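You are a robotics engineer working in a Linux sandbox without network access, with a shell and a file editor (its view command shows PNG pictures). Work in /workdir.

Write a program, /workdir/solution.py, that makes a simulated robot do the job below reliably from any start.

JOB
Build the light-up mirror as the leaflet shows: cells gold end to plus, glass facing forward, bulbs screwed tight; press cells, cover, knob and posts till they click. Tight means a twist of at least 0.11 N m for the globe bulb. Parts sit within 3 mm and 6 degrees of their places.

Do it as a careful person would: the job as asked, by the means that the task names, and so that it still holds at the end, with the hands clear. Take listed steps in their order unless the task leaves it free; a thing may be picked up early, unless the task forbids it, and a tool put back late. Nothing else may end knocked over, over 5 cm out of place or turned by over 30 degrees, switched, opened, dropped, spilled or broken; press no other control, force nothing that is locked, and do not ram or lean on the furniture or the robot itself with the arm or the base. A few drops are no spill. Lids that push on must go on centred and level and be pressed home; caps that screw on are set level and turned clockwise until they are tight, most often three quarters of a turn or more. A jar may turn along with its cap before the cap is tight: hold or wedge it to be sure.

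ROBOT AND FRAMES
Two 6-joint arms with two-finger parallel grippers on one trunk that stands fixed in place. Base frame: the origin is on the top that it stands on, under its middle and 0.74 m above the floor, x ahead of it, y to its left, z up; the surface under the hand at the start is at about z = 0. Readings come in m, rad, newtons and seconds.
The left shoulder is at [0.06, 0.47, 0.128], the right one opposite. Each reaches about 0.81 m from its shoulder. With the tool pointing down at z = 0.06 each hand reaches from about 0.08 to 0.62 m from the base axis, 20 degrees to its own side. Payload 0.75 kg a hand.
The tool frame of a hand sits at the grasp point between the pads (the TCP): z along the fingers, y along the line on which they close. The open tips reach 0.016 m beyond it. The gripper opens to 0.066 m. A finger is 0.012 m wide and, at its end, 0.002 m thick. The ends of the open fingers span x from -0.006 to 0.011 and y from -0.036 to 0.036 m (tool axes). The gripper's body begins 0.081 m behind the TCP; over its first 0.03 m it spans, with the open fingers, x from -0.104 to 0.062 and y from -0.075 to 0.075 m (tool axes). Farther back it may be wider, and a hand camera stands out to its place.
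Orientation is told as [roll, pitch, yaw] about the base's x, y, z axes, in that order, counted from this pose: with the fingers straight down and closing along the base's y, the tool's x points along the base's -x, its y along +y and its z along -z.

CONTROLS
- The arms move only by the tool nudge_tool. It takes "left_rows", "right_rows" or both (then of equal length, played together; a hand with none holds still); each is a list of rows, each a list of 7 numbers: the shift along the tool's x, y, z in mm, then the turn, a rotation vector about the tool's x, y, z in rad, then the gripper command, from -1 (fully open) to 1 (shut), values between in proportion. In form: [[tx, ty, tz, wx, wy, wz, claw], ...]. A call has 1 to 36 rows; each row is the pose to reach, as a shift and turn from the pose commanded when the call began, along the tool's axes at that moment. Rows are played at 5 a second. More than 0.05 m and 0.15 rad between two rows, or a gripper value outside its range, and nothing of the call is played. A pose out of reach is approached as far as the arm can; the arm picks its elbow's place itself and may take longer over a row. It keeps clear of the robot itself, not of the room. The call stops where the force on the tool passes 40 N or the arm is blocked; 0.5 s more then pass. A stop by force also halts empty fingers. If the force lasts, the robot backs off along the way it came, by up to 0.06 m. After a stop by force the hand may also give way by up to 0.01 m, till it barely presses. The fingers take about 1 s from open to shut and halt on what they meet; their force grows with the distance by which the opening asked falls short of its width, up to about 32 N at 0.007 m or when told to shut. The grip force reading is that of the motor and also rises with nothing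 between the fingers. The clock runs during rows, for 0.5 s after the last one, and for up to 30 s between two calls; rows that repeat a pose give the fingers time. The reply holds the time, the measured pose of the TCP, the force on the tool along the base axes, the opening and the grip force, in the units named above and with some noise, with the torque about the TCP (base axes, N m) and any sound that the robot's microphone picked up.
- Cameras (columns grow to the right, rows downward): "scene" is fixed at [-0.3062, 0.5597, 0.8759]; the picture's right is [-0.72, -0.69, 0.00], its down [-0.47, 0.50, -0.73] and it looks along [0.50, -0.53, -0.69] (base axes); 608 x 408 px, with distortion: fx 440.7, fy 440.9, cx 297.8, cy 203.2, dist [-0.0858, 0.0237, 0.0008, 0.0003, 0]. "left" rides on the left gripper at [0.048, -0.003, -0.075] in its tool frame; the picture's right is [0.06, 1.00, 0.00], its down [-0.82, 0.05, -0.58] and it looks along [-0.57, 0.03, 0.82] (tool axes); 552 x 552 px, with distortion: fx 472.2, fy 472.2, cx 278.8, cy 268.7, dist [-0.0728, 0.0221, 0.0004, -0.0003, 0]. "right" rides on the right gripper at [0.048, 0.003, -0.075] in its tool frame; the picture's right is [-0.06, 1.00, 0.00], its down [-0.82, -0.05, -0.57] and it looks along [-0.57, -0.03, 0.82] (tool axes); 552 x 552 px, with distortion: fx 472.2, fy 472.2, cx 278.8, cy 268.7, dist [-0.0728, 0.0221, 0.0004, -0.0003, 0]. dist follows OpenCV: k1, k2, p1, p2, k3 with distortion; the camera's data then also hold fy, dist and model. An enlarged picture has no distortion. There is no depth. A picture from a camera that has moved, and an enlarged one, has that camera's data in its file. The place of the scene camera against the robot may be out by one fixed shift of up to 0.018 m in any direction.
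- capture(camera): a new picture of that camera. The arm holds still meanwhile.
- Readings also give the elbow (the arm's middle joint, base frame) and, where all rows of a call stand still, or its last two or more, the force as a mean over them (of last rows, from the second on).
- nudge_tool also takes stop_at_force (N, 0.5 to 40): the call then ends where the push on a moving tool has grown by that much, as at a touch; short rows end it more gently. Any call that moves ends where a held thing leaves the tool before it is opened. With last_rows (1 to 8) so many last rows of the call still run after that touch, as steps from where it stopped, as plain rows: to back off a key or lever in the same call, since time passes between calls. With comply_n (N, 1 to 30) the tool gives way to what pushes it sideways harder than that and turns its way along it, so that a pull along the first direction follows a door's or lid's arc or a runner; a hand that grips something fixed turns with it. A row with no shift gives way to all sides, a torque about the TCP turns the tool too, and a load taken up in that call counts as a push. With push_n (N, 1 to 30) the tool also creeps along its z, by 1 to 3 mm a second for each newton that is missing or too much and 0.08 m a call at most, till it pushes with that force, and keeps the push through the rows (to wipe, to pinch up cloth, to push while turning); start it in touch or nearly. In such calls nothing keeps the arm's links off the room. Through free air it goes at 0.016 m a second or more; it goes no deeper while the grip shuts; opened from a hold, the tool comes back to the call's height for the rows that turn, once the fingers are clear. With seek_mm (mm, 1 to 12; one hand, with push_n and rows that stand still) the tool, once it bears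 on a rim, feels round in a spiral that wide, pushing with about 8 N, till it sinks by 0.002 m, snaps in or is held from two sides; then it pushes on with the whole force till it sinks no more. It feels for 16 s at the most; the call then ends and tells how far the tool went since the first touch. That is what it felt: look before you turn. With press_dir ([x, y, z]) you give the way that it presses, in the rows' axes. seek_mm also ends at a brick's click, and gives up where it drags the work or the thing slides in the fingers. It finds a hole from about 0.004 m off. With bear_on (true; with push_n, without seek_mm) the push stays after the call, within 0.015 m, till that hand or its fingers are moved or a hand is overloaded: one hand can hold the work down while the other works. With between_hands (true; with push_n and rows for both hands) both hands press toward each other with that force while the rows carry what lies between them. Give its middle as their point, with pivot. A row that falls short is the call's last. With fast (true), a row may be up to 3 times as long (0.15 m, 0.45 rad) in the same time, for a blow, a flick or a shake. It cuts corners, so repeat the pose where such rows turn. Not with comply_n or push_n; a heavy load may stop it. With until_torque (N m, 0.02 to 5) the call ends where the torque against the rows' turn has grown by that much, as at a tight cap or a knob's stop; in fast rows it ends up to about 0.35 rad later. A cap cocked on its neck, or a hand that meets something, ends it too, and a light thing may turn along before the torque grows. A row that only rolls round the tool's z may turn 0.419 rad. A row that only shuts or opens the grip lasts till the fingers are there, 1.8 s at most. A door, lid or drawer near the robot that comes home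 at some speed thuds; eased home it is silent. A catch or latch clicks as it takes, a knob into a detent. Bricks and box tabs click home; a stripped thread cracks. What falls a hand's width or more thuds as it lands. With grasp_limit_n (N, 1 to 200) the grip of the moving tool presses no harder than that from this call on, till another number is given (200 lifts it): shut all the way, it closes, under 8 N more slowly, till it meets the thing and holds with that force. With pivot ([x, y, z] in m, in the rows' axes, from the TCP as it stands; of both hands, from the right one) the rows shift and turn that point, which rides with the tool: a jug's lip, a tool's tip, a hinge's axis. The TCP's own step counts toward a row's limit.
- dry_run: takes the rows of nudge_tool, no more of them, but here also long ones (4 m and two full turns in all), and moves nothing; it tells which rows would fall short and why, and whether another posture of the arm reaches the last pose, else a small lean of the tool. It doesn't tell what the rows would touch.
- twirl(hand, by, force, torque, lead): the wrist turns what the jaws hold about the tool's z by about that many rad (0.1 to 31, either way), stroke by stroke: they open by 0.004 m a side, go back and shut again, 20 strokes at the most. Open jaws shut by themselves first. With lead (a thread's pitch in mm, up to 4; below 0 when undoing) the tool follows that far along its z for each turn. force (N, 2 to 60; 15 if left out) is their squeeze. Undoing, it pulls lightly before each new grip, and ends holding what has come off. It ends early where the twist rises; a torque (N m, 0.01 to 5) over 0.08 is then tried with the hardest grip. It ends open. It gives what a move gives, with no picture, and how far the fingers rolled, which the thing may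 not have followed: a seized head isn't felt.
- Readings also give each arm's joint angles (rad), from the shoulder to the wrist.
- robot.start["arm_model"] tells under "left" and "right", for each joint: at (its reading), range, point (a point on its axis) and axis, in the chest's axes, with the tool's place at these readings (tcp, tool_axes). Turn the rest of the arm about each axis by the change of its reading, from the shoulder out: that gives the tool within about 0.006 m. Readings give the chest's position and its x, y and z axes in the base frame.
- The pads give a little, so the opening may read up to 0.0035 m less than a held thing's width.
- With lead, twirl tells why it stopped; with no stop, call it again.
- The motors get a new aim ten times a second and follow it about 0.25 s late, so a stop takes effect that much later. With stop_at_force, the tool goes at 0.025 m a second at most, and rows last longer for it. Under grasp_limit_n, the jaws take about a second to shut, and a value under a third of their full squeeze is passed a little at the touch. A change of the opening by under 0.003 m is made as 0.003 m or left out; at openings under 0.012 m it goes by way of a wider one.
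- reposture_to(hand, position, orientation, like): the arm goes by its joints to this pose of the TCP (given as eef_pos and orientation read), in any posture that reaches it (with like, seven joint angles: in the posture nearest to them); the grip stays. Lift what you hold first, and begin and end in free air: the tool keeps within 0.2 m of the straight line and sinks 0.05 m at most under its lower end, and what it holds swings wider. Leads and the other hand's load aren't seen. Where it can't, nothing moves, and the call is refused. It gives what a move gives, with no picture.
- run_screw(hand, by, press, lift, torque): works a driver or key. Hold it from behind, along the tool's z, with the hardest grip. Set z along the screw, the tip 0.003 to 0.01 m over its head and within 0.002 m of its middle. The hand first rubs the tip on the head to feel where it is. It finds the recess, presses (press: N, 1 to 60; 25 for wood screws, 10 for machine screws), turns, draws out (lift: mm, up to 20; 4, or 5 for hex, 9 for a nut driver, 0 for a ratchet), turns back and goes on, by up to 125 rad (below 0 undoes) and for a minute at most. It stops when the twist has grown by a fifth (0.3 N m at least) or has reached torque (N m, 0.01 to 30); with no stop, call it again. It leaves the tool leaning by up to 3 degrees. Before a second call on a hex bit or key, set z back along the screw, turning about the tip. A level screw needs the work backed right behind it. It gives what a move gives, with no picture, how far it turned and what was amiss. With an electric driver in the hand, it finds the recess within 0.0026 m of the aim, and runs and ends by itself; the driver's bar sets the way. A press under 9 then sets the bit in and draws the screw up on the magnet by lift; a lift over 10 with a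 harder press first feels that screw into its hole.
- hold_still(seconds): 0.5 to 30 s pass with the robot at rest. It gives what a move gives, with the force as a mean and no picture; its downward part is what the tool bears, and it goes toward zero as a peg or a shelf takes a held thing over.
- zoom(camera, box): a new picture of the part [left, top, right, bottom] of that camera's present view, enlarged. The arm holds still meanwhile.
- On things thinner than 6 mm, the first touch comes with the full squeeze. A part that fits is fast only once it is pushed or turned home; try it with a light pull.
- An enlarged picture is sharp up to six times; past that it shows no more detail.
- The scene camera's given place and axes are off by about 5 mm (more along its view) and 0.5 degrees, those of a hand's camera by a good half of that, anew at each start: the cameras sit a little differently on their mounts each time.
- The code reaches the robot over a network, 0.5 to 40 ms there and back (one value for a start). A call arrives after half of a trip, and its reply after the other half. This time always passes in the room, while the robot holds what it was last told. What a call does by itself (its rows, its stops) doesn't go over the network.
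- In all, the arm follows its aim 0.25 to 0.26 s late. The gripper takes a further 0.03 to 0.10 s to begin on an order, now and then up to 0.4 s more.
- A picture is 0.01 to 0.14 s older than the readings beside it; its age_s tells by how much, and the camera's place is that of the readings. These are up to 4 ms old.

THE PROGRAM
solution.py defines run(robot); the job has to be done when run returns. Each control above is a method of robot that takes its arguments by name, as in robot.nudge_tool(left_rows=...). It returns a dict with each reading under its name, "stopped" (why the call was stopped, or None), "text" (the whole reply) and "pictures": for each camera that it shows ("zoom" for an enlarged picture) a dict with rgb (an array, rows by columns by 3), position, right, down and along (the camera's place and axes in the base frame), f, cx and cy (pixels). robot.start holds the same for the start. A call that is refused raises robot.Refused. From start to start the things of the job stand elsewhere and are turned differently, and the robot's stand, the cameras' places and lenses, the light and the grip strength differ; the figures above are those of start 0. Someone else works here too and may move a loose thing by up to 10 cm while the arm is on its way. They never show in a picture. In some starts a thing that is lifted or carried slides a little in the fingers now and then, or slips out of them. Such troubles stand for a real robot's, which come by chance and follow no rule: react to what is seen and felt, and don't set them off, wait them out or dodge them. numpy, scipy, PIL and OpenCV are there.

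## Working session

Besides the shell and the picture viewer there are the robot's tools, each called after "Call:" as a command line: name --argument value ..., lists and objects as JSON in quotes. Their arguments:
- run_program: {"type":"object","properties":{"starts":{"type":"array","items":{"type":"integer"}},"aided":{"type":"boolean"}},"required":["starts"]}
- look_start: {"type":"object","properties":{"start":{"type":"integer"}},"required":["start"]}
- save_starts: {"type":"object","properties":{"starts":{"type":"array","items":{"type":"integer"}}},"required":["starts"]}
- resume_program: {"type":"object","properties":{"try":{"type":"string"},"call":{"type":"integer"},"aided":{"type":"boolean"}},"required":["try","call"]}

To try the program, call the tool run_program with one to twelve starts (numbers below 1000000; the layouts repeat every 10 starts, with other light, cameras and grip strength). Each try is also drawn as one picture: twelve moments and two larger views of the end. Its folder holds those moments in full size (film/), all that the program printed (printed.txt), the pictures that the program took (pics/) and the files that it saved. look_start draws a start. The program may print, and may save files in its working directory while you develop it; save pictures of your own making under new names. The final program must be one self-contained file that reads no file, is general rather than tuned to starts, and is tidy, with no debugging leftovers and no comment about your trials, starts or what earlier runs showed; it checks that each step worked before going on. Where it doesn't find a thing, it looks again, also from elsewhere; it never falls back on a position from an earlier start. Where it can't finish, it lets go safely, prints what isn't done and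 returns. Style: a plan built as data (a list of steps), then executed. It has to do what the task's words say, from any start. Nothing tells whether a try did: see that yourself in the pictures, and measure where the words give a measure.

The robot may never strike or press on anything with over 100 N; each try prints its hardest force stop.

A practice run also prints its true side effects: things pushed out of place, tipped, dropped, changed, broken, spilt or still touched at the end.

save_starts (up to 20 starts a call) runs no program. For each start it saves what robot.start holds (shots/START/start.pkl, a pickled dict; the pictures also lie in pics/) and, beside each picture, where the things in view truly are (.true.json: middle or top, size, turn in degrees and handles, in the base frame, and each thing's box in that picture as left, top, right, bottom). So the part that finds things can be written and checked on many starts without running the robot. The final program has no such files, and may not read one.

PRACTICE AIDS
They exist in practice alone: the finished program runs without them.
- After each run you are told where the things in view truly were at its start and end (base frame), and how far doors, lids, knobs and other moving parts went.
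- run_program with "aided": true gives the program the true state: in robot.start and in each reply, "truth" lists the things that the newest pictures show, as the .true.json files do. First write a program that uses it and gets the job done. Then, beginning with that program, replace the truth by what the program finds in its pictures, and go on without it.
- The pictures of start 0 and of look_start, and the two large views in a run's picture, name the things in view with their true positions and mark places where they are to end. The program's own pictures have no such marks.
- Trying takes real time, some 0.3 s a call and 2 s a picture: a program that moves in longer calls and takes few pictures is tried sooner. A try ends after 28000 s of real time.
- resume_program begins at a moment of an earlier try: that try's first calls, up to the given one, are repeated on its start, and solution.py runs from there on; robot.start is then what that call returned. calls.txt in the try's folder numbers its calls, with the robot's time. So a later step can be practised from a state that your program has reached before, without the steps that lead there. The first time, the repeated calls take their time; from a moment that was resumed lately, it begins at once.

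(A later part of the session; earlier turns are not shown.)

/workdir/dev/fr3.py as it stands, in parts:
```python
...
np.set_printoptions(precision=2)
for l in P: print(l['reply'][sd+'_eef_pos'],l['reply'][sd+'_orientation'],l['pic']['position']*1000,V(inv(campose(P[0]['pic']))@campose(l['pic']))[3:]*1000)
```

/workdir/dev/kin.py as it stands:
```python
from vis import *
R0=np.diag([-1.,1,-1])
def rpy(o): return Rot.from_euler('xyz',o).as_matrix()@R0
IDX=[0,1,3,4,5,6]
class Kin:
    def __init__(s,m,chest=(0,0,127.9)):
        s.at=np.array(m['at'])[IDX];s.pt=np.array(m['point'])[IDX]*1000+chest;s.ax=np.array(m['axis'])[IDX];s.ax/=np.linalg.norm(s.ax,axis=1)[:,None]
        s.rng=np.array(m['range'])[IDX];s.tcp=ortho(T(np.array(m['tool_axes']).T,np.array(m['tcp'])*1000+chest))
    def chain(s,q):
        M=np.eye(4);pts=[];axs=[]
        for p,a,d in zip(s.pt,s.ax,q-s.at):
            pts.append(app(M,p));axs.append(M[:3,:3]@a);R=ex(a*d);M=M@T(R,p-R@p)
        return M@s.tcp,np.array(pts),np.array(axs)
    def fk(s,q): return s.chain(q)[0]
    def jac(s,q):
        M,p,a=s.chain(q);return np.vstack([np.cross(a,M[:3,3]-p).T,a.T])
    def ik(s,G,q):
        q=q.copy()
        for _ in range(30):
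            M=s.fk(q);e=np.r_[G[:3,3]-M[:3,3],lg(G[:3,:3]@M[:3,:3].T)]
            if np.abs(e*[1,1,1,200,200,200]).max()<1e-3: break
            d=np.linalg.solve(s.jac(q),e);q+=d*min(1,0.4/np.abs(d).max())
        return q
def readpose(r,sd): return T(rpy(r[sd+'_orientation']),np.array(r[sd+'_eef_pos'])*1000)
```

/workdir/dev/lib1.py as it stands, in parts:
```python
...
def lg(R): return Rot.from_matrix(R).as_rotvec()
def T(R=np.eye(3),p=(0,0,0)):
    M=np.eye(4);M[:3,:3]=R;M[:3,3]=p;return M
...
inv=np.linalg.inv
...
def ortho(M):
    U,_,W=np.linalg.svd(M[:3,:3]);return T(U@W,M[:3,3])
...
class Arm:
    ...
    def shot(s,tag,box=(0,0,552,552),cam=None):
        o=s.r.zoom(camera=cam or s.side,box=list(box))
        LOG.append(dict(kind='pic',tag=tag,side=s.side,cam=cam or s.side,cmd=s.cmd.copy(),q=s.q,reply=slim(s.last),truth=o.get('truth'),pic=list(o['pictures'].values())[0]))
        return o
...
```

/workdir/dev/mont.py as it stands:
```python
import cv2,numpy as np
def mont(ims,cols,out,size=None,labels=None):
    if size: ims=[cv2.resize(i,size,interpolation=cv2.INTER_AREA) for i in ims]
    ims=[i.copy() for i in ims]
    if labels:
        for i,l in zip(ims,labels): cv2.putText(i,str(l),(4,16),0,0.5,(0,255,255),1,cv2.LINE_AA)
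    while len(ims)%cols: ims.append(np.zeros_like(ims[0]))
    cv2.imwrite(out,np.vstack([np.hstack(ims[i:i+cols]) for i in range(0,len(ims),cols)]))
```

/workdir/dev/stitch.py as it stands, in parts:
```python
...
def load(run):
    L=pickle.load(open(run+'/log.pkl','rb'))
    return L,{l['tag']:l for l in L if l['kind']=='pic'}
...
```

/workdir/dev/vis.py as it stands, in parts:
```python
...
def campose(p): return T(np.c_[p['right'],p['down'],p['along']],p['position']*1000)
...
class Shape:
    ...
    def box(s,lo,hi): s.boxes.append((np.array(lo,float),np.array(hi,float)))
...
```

```bash
cd /workdir; cat > /tmp/a.py <<'E'
import sys;sys.path.insert(0,'dev')
from kin import *;import pickle,glob
np.set_printoptions(precision=2,suppress=True,linewidth=170)
for s in (0,2):
  L=pickle.load(open(f'dev/r005_{s}/log.pkl','rb'));d=pickle.load(open(f'shots/{s}/start.pkl','rb'))
  for sd in ('right','left'):
    K=Kin(d['arm_model'][sd]);m0=inv(readpose(d,sd))@ortho(campose(d['pictures'][sd]));A=[];B=[]
    for l in [l for l in L if l['kind']=='pic' and l['side']==sd]:
        F=K.fk(np.array(l['reply'][sd+'_joint angles'])[IDX]);E=readpose(l['reply'],sd);C=ortho(campose(l['pic']))@inv(m0)
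        A.append(np.r_[E[:3,3]-F[:3,3],1e3*lg(E[:3,:3]@F[:3,:3].T)]);B.append(np.r_[C[:3,3]-F[:3,3],1e3*lg(C[:3,:3]@F[:3,:3].T)])
    A,B=np.array(A),np.array(B);print(s,sd,len(A),'eef-fk',A.std(0),'cam-fk',B.std(0),'eef-cam',(A-B).std(0))
    print('    diff',np.diff(A,axis=0).std(0),np.diff(B,axis=0).std(0),np.diff(A-B,axis=0).std(0), A.mean(0),B.mean(0))
E
python /tmp/a.py
```

```text
0 right 57 eef-fk [0.32 0.2  0.34 0.99 0.77 1.03] cam-fk [0.65 0.47 0.38 1.09 0.72 0.84] eef-cam [0.56 0.49 0.2  1.02 0.79 0.68]
    diff [0.46 0.29 0.48 1.35 1.   1.49] [0.68 0.58 0.54 1.6  1.07 1.24] [0.56 0.62 0.27 1.01 1.08 0.92] [ 0.06 -0.08  0.11 -0.17  0.07  0.08] [-1.45  0.42 -0.44 -1.43  0.82 -1.14]
0 left 57 eef-fk [0.22 0.21 0.27 1.01 1.   1.08] cam-fk [0.32 0.32 0.29 0.96 0.88 0.91] eef-cam [0.27 0.27 0.2  0.69 0.55 0.64]
    diff [0.3  0.3  0.36 1.19 1.41 1.33] [0.4  0.38 0.37 1.18 1.21 1.1 ] [0.35 0.31 0.2  0.89 0.78 0.84] [ 0.01 -0.05  0.18 -0.14 -0.01 -0.14] [ 0.22  0.54  0.27 -0.5  -0.6  -0.92]
2 right 57 eef-fk [0.25 0.23 0.34 0.98 0.82 1.11] cam-fk [0.29 0.3  0.33 0.84 0.69 0.86] eef-cam [0.22 0.22 0.16 0.54 0.77 0.72]
    diff [0.36 0.29 0.49 1.36 1.13 1.41] [0.39 0.34 0.5  1.08 0.75 1.22] [0.32 0.26 0.22 0.86 1.12 0.91] [-0.01 -0.15  0.04 -0.29  0.1   0.18] [ 0.8  -0.4  -0.23 -0.93 -0.27  0.11]
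2 left 57 eef-fk [0.26 0.24 0.27 1.2  0.87 0.99] cam-fk [0.44 0.31 0.3  0.95 0.61 0.78] eef-cam [0.38 0.26 0.13 0.71 0.61 0.58]
    diff [0.34 0.31 0.35 1.55 1.21 1.25] [0.59 0.39 0.41 1.31 0.63 0.94] [0.44 0.33 0.17 0.99 0.99 0.91] [-0.05  0.1   0.11 -0.08  0.06  0.16] [-0.57 -1.08  0.12 -0.45 -0.34 -0.26]
```

```bash
cd /workdir
mkdir -p src; cat > src/s1_core.py <<'E'
"""Builds the light-up mirror with two arms.

One Kalman filter holds the errors of arms and cameras and the place of every part. It is corrected
by fitting the parts' outlines to pictures. The job is a list of steps (PLAN); for each, one hand
fetches and fits the part while the other hand's camera watches. Lengths are in mm, angles in rad.
"""
from dataclasses import dataclass

import cv2
import numpy as np
from scipy.spatial import ConvexHull

DEG = np.pi / 180
X, Y, Z = np.eye(3)
norm = np.linalg.norm


class Trouble(Exception):
    """A step did not go as it should."""


# ---------------------------------------------------------------- rigid motions

def pose(place=(0, 0, 0), turn=(0, 0, 0)):
    """The 4 x 4 pose with this place and rotation vector."""
    m = np.eye(4)
    m[:3, :3] = cv2.Rodrigues(np.array(turn, float))[0]
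    m[:3, 3] = place
    return m


def turned(axis, angle):
    return pose(turn=axis * angle)


def raised(m, height):
    return pose(Z * height) @ m


def frame(x, y, z, place):
    """The pose with about these axes."""
    u, _, v = np.linalg.svd(np.c_[x, y, z])
    m = pose(place)
    m[:3, :3] = u @ v
    return m


def inverse(m):
    out = np.eye(4)
    out[:3, :3] = m[:3, :3].T
    out[:3, 3] = -m[:3, :3].T @ m[:3, 3]
    return out


def apply(m, points):
    return np.asarray(points, float) @ m[:3, :3].T + m[:3, 3]


def rotation_vector(m):
    return cv2.Rodrigues(np.ascontiguousarray(m[:3, :3]))[0].ravel()


def unit(v):
    return v / norm(v)


def adjoint(m):
    """Takes a small (shift, turn) in the axes of m to the same motion about the world's origin."""
    x, y, z = m[:3, 3]
    out = np.zeros((6, 6))
    out[:3, :3] = out[3:, 3:] = m[:3, :3]
    out[:3, 3:] = np.array([[0, -z, y], [z, 0, -x], [-y, x, 0]]) @ m[:3, :3]
    return out


def spread(shift, turn):
    """Six standard deviations from a shift in mm and a turn in degrees (one or three of each)."""
    return np.r_[np.ones(3) * shift, np.ones(3) * turn * DEG]


# ---------------------------------------------------------------- shapes

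class Solid:
    """A convex body that hides what lies behind it, except through the openings in its top."""

    def __init__(self, corners, openings=()):
        self.corners = np.array(corners, float)
        faces = np.unique(ConvexHull(self.corners).equations.round(6), axis=0)
        self.normals, self.levels = faces[:, :3].T, faces[:, 3]
        self.openings = np.array(openings, float).reshape(-1, 4)

    def distance(self, points):
        return (points @ self.normals + self.levels).max(-1)

    def hides(self, eye, points):
        at_eye = eye @ self.normals + self.levels + 0.35
        rate = (points - eye) @ self.normals
        crossing = -at_eye / np.where(abs(rate) < 1e-9, 1e-9, rate)
        enter = np.where(rate < -1e-9, crossing, 0).max(1).clip(0)
        leave = np.where(rate < -1e-9, 1, crossing).min(1).clip(None, 1)
        hidden = enter < leave
        entry = eye + enter[:, None] * (points - eye)
        for opening in self.openings:
            within = [(abs(p[:, :2] - opening[:2]) < opening[2:] + 0.2).all(1) for p in (entry, points)]
            hidden &= ~(within[0] & within[1])
        return hidden


def corners(low, high):
    return [(x, y, z) for x in (low[0], high[0]) for y in (low[1], high[1]) for z in (low[2], high[2])]


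def circle(centre, radius, axis, count):
    """Points on a circle, and its direction at each."""
    u = unit(np.cross(axis, X if abs(axis[0]) < 0.7 else Y))
    v = np.cross(axis, u)
    a = np.linspace(0, 2 * np.pi, count, endpoint=False)[:, None]
    return centre + radius * (np.cos(a) * u + np.sin(a) * v), np.cos(a) * v - np.sin(a) * u


class Shape:
    """What a thing shows to a camera: edges, round outlines, coloured spots and solids."""

    def __init__(self, step=1.5):
        self.step = step
        self.edges, self.rods, self.balls, self.solids, self.spots = [], [], [], [], {}

    def _along(self, a, b):
        count = max(2, int(norm(b - a) / self.step))
        return a + (np.arange(count)[:, None] + 0.5) / count * (b - a)

    def line(self, a, b):
        a, b = np.array(a, float), np.array(b, float)
        points = self._along(a, b)
        self.edges.append((points, np.tile(unit(b - a), (len(points), 1))))

    def rectangle(self, centre, half_x, half_y, trim=1.0):
        x, y, z = centre
        for k in (1, -1):
            self.line((x + k * half_x, y - half_y + trim, z), (x + k * half_x, y + half_y - trim, z))
            self.line((x - half_x + trim, y + k * half_y, z), (x + half_x - trim, y + k * half_y, z))

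    def ring(self, centre, radius, axis=Z):
        self.edges.append(circle(centre, radius, axis, max(16, int(6 * radius / self.step))))

    def rod(self, a, b, radius):
        """The outline of a cylinder, or of a rounded edge."""
        a, b = np.array(a, float), np.array(b, float)
        self.rods.append((self._along(a, b), unit(b - a), radius))

    def ball(self, centre, radius):
        self.balls.append((np.array(centre, float), radius))
        bands = [circle(centre + Z * radius * np.sin(a), radius * np.cos(a), Z, 12)[0]
                 for a in np.linspace(-1.3, 1.3, 7)]
        self.solids.append(Solid(np.vstack(bands)))

    def cylinder(self, a, b, radius):
        """The outline and the solid of a cylinder, without its rims."""
        axis = unit(np.subtract(b, a))
        self.rod(a, b, radius)
        self.solids.append(Solid(np.vstack([circle(end, radius, axis, 24)[0] for end in (a, b)])))

    def block(self, low, high, trim=1.0):
        """The twelve edges and the solid of a box."""
        low, high = np.array(low, float), np.array(high, float)
        self.solids.append(Solid(corners(low, high)))
        for start in np.array(corners(low, high)):
            for k, axis in enumerate((X, Y, Z)):
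                if start[k] == low[k] and high[k] - low[k] > 2 * trim + 1:
                    self.line(start + axis * trim, start + axis * (high[k] - low[k] - trim))

    def paint(self, colour, xs, ys, zs):
        points = np.stack(np.meshgrid(xs, ys, zs), -1).reshape(-1, 3)
        self.spots[colour] = np.vstack([self.spots.get(colour, np.zeros((0, 3))), points])

    def outline(self, eye):
        """Points on all edges and on the outlines as seen from eye, with their directions."""
        parts = list(self.edges)
        for points, axis, radius in self.rods:
            to_eye = eye - points[0] - axis * ((eye - points[0]) @ axis)
            sine = min(1.0, radius / norm(to_eye))
            across = np.cross(axis, unit(to_eye)) * np.sqrt(1 - sine ** 2)
            for k in (1, -1):
                parts.append((points + radius * (sine * unit(to_eye) + k * across), np.tile(axis, (len(points), 1))))
        for centre, radius in self.balls:
            to_eye, sine = unit(eye - centre), radius / norm(eye - centre)
            parts.append(circle(centre + to_eye * radius * sine, radius * np.sqrt(1 - sine ** 2), to_eye, 72))
        return np.vstack([p for p, _ in parts]), np.vstack([d for _, d in parts])

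    def corners(self):
        return np.vstack([solid.corners for solid in self.solids])


# ---------------------------------------------------------------- pictures

# Each colour as (red against green, yellow against blue), in logarithms, and how far it may stray.
COLOURS = {"pink": (0.33, 0.15, 0.10, 0.13), "wood": (0.17, 0.33, 0.09, 0.13), "gold": (0.22, 0.70, 0.13, 0.30),
           "blue": (-0.40, -0.60, 0.28, 0.35), "white": (0.03, 0.08, 0.07, 0.11)}


class Picture:
    """An undistorted picture, as brightness and two colour contrasts."""

    def __init__(self, camera, shot):
        self.camera, self.rgb = camera, shot["rgb"]
        self.focal, self.centre = shot["f"], np.array([shot["cx"], shot["cy"]])
        self.size = np.array(self.rgb.shape[1::-1])
        red, green, blue = cv2.split(np.log(cv2.GaussianBlur(self.rgb.astype(np.float32), (0, 0), 0.7) + 25))
        self.layers = np.dstack([(red + green + blue) / 3, red - green, (red + green) / 2 - blue])
        grain = np.median(norm(self.layers[:, 2:] - self.layers[:, :-2], axis=2)) / 2
        self.faint = max(0.008, 2.2 * float(grain))

    def project(self, points):
        return points[..., :2] / points[..., 2:].clip(1) * self.focal + self.centre

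    def shows(self, pixels):
        return ((pixels > 4) & (pixels < self.size - 5)).all(-1)

    def sample(self, pixels):
        pixels = pixels.astype(np.float32)
        return cv2.remap(self.layers, pixels[..., 0], pixels[..., 1], cv2.INTER_LINEAR, None, cv2.BORDER_REPLICATE)

    def edges(self, pixels, normals, reach):
        """The offsets and strengths of the four strongest edges along each normal."""
        steps = np.arange(-reach - 2, reach + 3, dtype=float)
        lines = pixels[:, None] + steps[:, None] * normals[:, None]
        along = normals[:, None, ::-1] * (-1, 1)
        profile = sum(self.sample(lines + k * along) for k in (-1.5, 0, 1.5)) / 3
        slope = norm(profile[:, 2:] - profile[:, :-2], axis=2) / 2
        a, b, c = slope[:, :-2], slope[:, 1:-1], slope[:, 2:]
        peaks = np.where((b > a) & (b >= c) & (b > self.faint), b, 0)
        best = np.arange(len(pixels))[:, None], np.argsort(-peaks, 1)[:, :4]
        between = (a - c)[best] / np.minimum(2 * (a - 2 * b + c)[best], -1e-9) * (peaks[best] > 0)
        return steps[2:-2][best[1]] + between, peaks[best].clip(0, 0.07)

    def edge_maps(self, slack):
        """For eight directions: how well an edge across it lies within slack pixels."""
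        smooth = cv2.GaussianBlur(self.layers, (0, 0), 0.8)
        right, down = cv2.Sobel(smooth, -1, 1, 0) / 8, cv2.Sobel(smooth, -1, 0, 1) / 8
        disc = cv2.getStructuringElement(cv2.MORPH_ELLIPSE, (2 * int(slack / 2 + 0.5) + 1,) * 2)
        maps = []
        for angle in np.arange(8) * np.pi / 8:
            c, s = np.float32([np.cos(angle), np.sin(angle)])
            across = norm(right * c + down * s, axis=2) - norm(down * c - right * s, axis=2)
            maps.append(cv2.GaussianBlur(cv2.dilate((across / 0.025).clip(0, 1), disc), (0, 0), 0.5 + slack / 3))
        return np.array(maps)

    def colour_map(self, colour):
        *middle, stray_red, stray_yellow = COLOURS[colour]
        contrast = cv2.GaussianBlur(self.layers, (0, 0), 1.5)
        miss = norm((contrast[..., 1:] - middle) / (stray_red, stray_yellow), axis=2)
        return (1.8 - miss).clip(0, 1) * (contrast[..., 0] > np.log(75))


# ---------------------------------------------------------------- what is believed about the world

class Belief:
    """Mean and covariance of the errors of all links, six numbers for each."""

    def __init__(self):
        self.mean, self.cov = np.zeros(0), np.zeros((0, 0))


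class Link:
    """An uncertain pose in a chain of frames."""

    def __init__(self, belief, anchor, deviation):
        self.belief, self.at = belief, slice(len(belief.mean), len(belief.mean) + 6)
        belief.mean, belief.cov = np.pad(belief.mean, (0, 6)), np.pad(belief.cov, (0, 6))
        self.reset(anchor, deviation)

    @property
    def error(self):
        return self.belief.mean[self.at]

    def reset(self, anchor, deviation):
        self.anchor = anchor
        self.fade(0, deviation)

    def fade(self, keep, deviation):
        """Keeps only that share of what is known about this link."""
        self.belief.mean[self.at] *= keep
        self.belief.cov[self.at] *= keep
        self.belief.cov[:, self.at] *= keep
        self.loosen(deviation * np.sqrt(1 - keep ** 2))

    def loosen(self, deviation):
        self.belief.cov[self.at, self.at] += np.diag(deviation ** 2)

    def after(self, parent):
        """Pose and Jacobian (world motion per error) of the frame that this link hangs on parent."""
        start, jacobian = parent.locate() if parent else (np.eye(4), np.zeros((6, len(self.belief.mean))))
        end = start @ self.anchor @ pose(self.error[:3], self.error[3:])
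        jacobian[:, self.at] = adjoint(end)
        return end, jacobian


class Thing:
    """Something that stands on the table (parent None), in another thing or in a hand."""

    def __init__(self, belief, name, shape, parent=None, place=np.eye(4), deviation=spread(0, 0)):
        self.name, self.shape, self.parent = name, shape, parent
        self.link = Link(belief, place, deviation)
        self.known = False

    def locate(self):
        return self.link.after(self.parent)

    @property
    def pose(self):
        return self.locate()[0]

    def hang(self, parent, world_pose, deviation):
        self.parent = parent
        self.link.reset(inverse(parent.pose) @ world_pose if parent else world_pose, deviation)


class Camera(Thing):
    def __init__(self, belief, name, shot, parent, parent_pose, deviation):
        place = frame(shot["right"], shot["down"], shot["along"], np.array(shot["position"]) * 1000)
        super().__init__(belief, name, None, parent, inverse(parent_pose) @ place, deviation)
        self.focal, self.centre = shot["f"], np.array([shot["cx"], shot["cy"]])
        self.size = np.array(shot["rgb"].shape[1::-1])


@dataclass
class Sight:
    """How well a picture bears out a thing's believed pose."""
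    length: float = 0.0     # pixels of outline in view
    edges: float = 0.0      # the share of them that lies on edges
    colour: float = 1.0     # the share of its coloured spots that have their colour

    @property
    def quality(self):
        return self.edges * (0.4 + 0.6 * self.colour)

    @property
    def good(self):
        return self.length > 60 and self.edges > 0.42 and self.colour > 0.4


class Vision:
    """Takes pictures and corrects the belief by them."""

    def __init__(self, robot, belief):
        self.robot, self.belief = robot, belief
        self.things, self.arms = [], []

    def snap(self, camera, focus=None, span=None):
        """A picture of the whole view, or of about span mm round the point focus."""
        low, high = np.zeros(2), camera.size
        if focus is not None:
            point = apply(inverse(camera.pose), focus)
            share = np.clip(span * camera.focal / max(point[2], 1) / camera.size.min(), 0.2, 1)
            middle = point[:2] / max(point[2], 1) * camera.focal + camera.centre
            size = np.round(camera.size * share)
            low = np.clip(np.round(middle - size / 2), 0, camera.size - size)
            high = low + size
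        reply = self.robot.zoom(camera=camera.name, box=[int(v) for v in (*low, *high)])
        return Picture(camera, reply["pictures"]["zoom"])

    def _in_view(self, picture, thing, place, point_sets):
        """For each set of points of a thing at that place: which are in the picture and not hidden."""
        camera = picture.camera.pose
        points = apply(place, np.vstack(point_sets))
        local = apply(inverse(camera), points)
        free = (local[:, 2] > 30) & picture.shows(picture.project(local))
        bodies = [(place if t is thing else t.pose, t.shape.solids) for t in self.things if t.known or t is thing]
        for body, solids in bodies + [b for arm in self.arms for b in arm.bodies(picture.camera)]:
            to_body = inverse(body)
            eye, ends = apply(to_body, camera[:3, 3]), apply(to_body, points)
            for solid in solids:
                free[free] = ~solid.hides(eye, ends[free])
        return np.split(free, np.cumsum([len(s) for s in point_sets])[:-1])

    def _visible(self, picture, thing, place):
        """Masks of the visible points of a thing's outline and of each of its colours."""
        points, _ = thing.shape.outline(apply(inverse(place), picture.camera.pose[:3, 3]))
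        outline, *spots = self._in_view(picture, thing, place, [points, *thing.shape.spots.values()])
        return outline, dict(zip(thing.shape.spots, spots))

    @staticmethod
    def _trace(picture, thing, place, mask):
        """World points, pixels, normals and pixel lengths of the masked points of an outline."""
        camera = picture.camera.pose
        points, directions = thing.shape.outline(apply(inverse(place), camera[:3, 3]))
        to_camera = inverse(camera) @ place
        pixels = picture.project(apply(to_camera, points[mask]))
        along = picture.project(apply(to_camera, points[mask] + 0.1 * directions[mask])) - pixels
        length = norm(along, axis=1) + 1e-9
        normals = along[:, ::-1] * (-1, 1) / length[:, None]
        return apply(place, points[mask]), pixels, normals, length * 10 * thing.shape.step

    @staticmethod
    def _gradient(picture, points, normals):
        """Pixels that each world point moves along its normal, per world motion."""
        camera = picture.camera.pose
        local = apply(inverse(camera), points)
        pull = np.c_[normals, -(normals * local[:, :2]).sum(1) / local[:, 2]] * picture.focal / local[:, 2:]
        pull = pull @ camera[:3, :3].T
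        return np.c_[pull, np.cross(points, pull)]

    def _solve(self, picture, prior, terms):
        """One step of the iterated filter. Returns the covariance that goes with the new mean."""
        count = len(prior)
        total, pull = np.zeros((count, count)), np.zeros(count)
        for thing, points, gradient, misses, weights in terms:
            relative = thing.locate()[1] - picture.camera.locate()[1]
            information = gradient.T @ (gradient * weights[:, None])
            to_world = adjoint(pose(points.mean(0)))
            floor = to_world @ np.diag(spread(0.08, 0.08) ** 2) @ to_world.T
            temper = np.linalg.inv(np.eye(6) + information @ floor)
            total += relative.T @ temper @ information @ relative
            pull += relative.T @ temper @ gradient.T @ (weights * misses)
        cov = np.linalg.solve(np.eye(count) + self.belief.cov @ total, self.belief.cov)
        self.belief.mean = prior + cov @ (pull + total @ (self.belief.mean - prior))
        return (cov + cov.T) / 2

    def _align(self, picture, things, prior, widest):
        """Draws the outlines onto the picture's edges, within an ever narrower band."""
        cov, masks, bands = self.belief.cov, {}, {}
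        for turn in range(9):
            terms = []
            for thing in things:
                place, jacobian = thing.locate()
                if turn in (0, 4):
                    masks[thing] = self._visible(picture, thing, place)[0]
                if masks[thing].sum() < 8:
                    continue
                points, pixels, normals, lengths = self._trace(picture, thing, place, masks[thing])
                gradient = self._gradient(picture, points, normals)
                if thing not in bands:
                    relative = jacobian - picture.camera.locate()[1]
                    doubt = (gradient @ (relative @ self.belief.cov @ relative.T) * gradient).sum(1)
                    bands[thing] = np.clip(1.3 * np.sqrt(doubt.mean()), 1.5, widest)
                band = bands[thing] ** max(0, 1 - turn / 7)
                offsets, strengths = picture.edges(pixels, normals, int(2.5 * band) + 1)
                shares = strengths * np.exp(-0.5 * (offsets / band) ** 2)
                trust = shares.sum(1) / (shares.sum(1) + 0.01)
                misses = (shares * offsets).sum(1) / (shares.sum(1) + 1e-12)
                terms.append((thing, points, gradient, misses, trust * (lengths / 4).clip(0, 1) / (4 * band ** 2)))
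            cov = self._solve(picture, prior, terms)
        return cov

    def judge(self, picture, thing):
        place = thing.pose
        outline, spots = self._visible(picture, thing, place)
        if outline.sum() < 8:
            return Sight()
        _, pixels, normals, lengths = self._trace(picture, thing, place, outline)
        offsets, strengths = picture.edges(pixels, normals, 2)
        slack = max(1.3, 0.4 * np.percentile(lengths, 80) / thing.shape.step)
        hits = ((abs(offsets) < slack) & (strengths > 0)).any(1)
        to_camera, matches = inverse(picture.camera.pose) @ place, []
        for colour, mask in spots.items():
            if mask.any():
                column, row = picture.project(apply(to_camera, thing.shape.spots[colour][mask])).astype(int).T
                matches += list(picture.colour_map(colour)[row, column])
        return Sight(lengths.sum(), lengths @ hits / lengths.sum(), np.mean(matches) if len(matches) > 3 else 1.0)

    def fit(self, picture, things=None, start=None, widest=14):
        """Corrects the belief by the things that the picture bears out, and tells how well it shows each."""
        things = [t for t in things or self.things if t.known]
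        prior, sights = self.belief.mean.copy(), {}
        things = [t for t in things if self._visible(picture, t, t.pose)[0].sum() >= 8]
        while things:
            self.belief.mean = (prior if start is None else start).copy()
            cov = self._align(picture, things, prior, widest)
            sights.update({t: self.judge(picture, t) for t in things})
            if all(sights[t].good for t in things):
                self.belief.cov = cov
                break
            things = [t for t in things if sights[t].good]
            self.belief.mean = prior.copy()
        return {t: sights.get(t, Sight()) for t in self.things}

    def look(self, camera, focus=None, span=None):
        return self.fit(self.snap(camera, focus, span))

    def search(self, picture, things, plane, reach, angles, step):
        """The likeliest motions of a group of things along the x-y plane of the frame plane."""
        to_camera = inverse(picture.camera.pose)
        slack = step * picture.focal / max(apply(to_camera, plane[:3, 3])[2], 60)
        colours = sorted({colour for thing in things for colour in thing.shape.spots})
        maps = np.concatenate([picture.edge_maps(slack), *[picture.colour_map(c)[None] for c in colours]])
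        maps = np.pad(maps, ((0, 0), (1, 1), (1, 1)), constant_values=0.3).astype(np.float32)
        grid = np.arange(-reach, reach + step / 2, step)
        shifts = np.stack(np.meshgrid(grid, grid, [0]), -1).reshape(-1, 3)
        seen_shifts = np.float32(shifts @ (to_camera @ plane)[:3, :3].T)
        found = []
        for angle in angles:
            motion = plane @ turned(Z, angle) @ inverse(plane)
            points, layers, weights = self._probes(picture, things, motion, colours)
            pixels = picture.project(np.float32(apply(to_camera, points)) + seen_shifts[:, None])
            pixels = np.clip(pixels + 1.5, 0, picture.size + 1).astype(int)
            scores = maps[layers, pixels[..., 1], pixels[..., 0]] @ weights
            for _ in range(2):
                best = scores.argmax()
                found.append((scores[best], plane @ pose(shifts[best], Z * angle) @ inverse(plane)))
                scores[norm(shifts - shifts[best], axis=1) < 4 * step] = 0
        return [motion for _, motion in sorted(found, key=lambda item: -item[0])]

    def _probes(self, picture, things, motion, colours):
        """A thinned set of the points that the things would show, each with its map and weight."""
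        eye = picture.camera.pose[:3, 3]
        edges, spots = [], []
        for thing in things:
            place = motion @ thing.pose
            own_eye = apply(inverse(place), eye)
            sets = [thing.shape.outline(own_eye)[0], *thing.shape.spots.values()]
            masks = [~np.any([solid.hides(own_eye, s) for solid in thing.shape.solids], 0) for s in sets]
            points, _, normals, lengths = self._trace(picture, thing, place, masks[0])
            edges.append(np.c_[points, np.round(np.arctan2(*normals.T[::-1]) * 8 / np.pi) % 8, lengths])
            for colour, own, mask in zip(thing.shape.spots, sets[1:], masks[1:]):
                spots.append(np.c_[apply(place, own), np.tile((8 + colours.index(colour), 1), (len(own), 1))][mask])
        probes = []
        for group, count, share in ((edges, 170, 0.65), (spots, 50, 0.35)):
            if sum(map(len, group)):
                group = np.vstack(group)
                group = group[::len(group) // count + 1]
                probes.append(np.c_[group[:, :4], share * group[:, 4] / group[:, 4].sum()])
        probes = np.vstack(probes)
        return probes[:, :3], probes[:, 3].astype(int), probes[:, 4]

    def _mean_for(self, picture, things, motion):
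        """The likeliest errors with which the things would appear as if they had made that motion."""
        prior = self.belief.mean.copy()
        to_camera = inverse(picture.camera.pose) @ motion
        marks = {t: t.shape.corners()[::len(t.shape.corners()) // 16 + 1] for t in things}
        aims = {t: picture.project(apply(to_camera @ t.pose, marks[t])) for t in things}
        for _ in range(4):
            terms = []
            for thing in things:
                points = apply(thing.pose, marks[thing])
                misses = aims[thing] - picture.project(apply(inverse(picture.camera.pose), points))
                points, normals = points.repeat(2, 0), np.tile(np.eye(2), (len(points), 1))
                weights = picture.shows(aims[thing]).repeat(2) / 4.0
                terms.append((thing, points, self._gradient(picture, points, normals), misses.ravel(), weights))
            self._solve(picture, prior, terms)
        mean, self.belief.mean = self.belief.mean, prior
        return mean

    def acquire(self, picture, things, plane, reach, angles, step, deviation=None):
        """Searches for a group of things. With a deviation, the first of them is taken to have moved and
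        its link is set anew; without, the miss is put down to the errors of arm and camera."""
        first, belief = things[0], self.belief
        was_known = [t.known for t in things]
        before, place = (belief.mean.copy(), belief.cov.copy(), first.link.anchor), first.pose
        for thing in things:
            thing.known = True
        results, tried = [(0, before)], []
        for motion in self.search(picture, things, plane, reach, angles, step):
            marks = apply(motion @ place, first.shape.corners())
            if len(tried) == 4 or any(abs(marks - other).max() < 1.5 * step for other in tried):
                continue
            tried.append(marks)
            if deviation is None:
                sights = self.fit(picture, things, self._mean_for(picture, things, motion), widest=7)
            else:
                first.hang(first.parent, motion @ place, deviation)
                sights = self.fit(picture, things, widest=7)
            if sights[first].good:
                quality = np.average([sights[t].quality for t in things], weights=[sights[t].length for t in things])
                results.append((quality, (belief.mean, belief.cov, first.link.anchor)))
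            belief.mean, belief.cov, first.link.anchor = before[0].copy(), before[1].copy(), before[2]
        quality, (belief.mean, belief.cov, first.link.anchor) = max(results, key=lambda result: result[0])
        if not quality:
            for thing, known in zip(things, was_known):
                thing.known = known
        return quality > 0
E
python - <<'E'
import pickle,cv2,sys
sys.path.insert(0,'/workdir/dev')
from mont import *
S=pickle.load(open('/workdir/dev/S004.pkl','rb'))
g=lambda k,x,y,n:S[k]['rgb'][::-1,::-1,::-1][y:y+n,x:x+n]
mont([g('l2',440,700,400),g('l0',300,430,300),g('l3',300,300,600),g('l4',250,250,700),g('r5',250,200,750),g('l6',200,200,750)],3,'/workdir/m1.png',(600,600))
E
```

```text
(no output)
```

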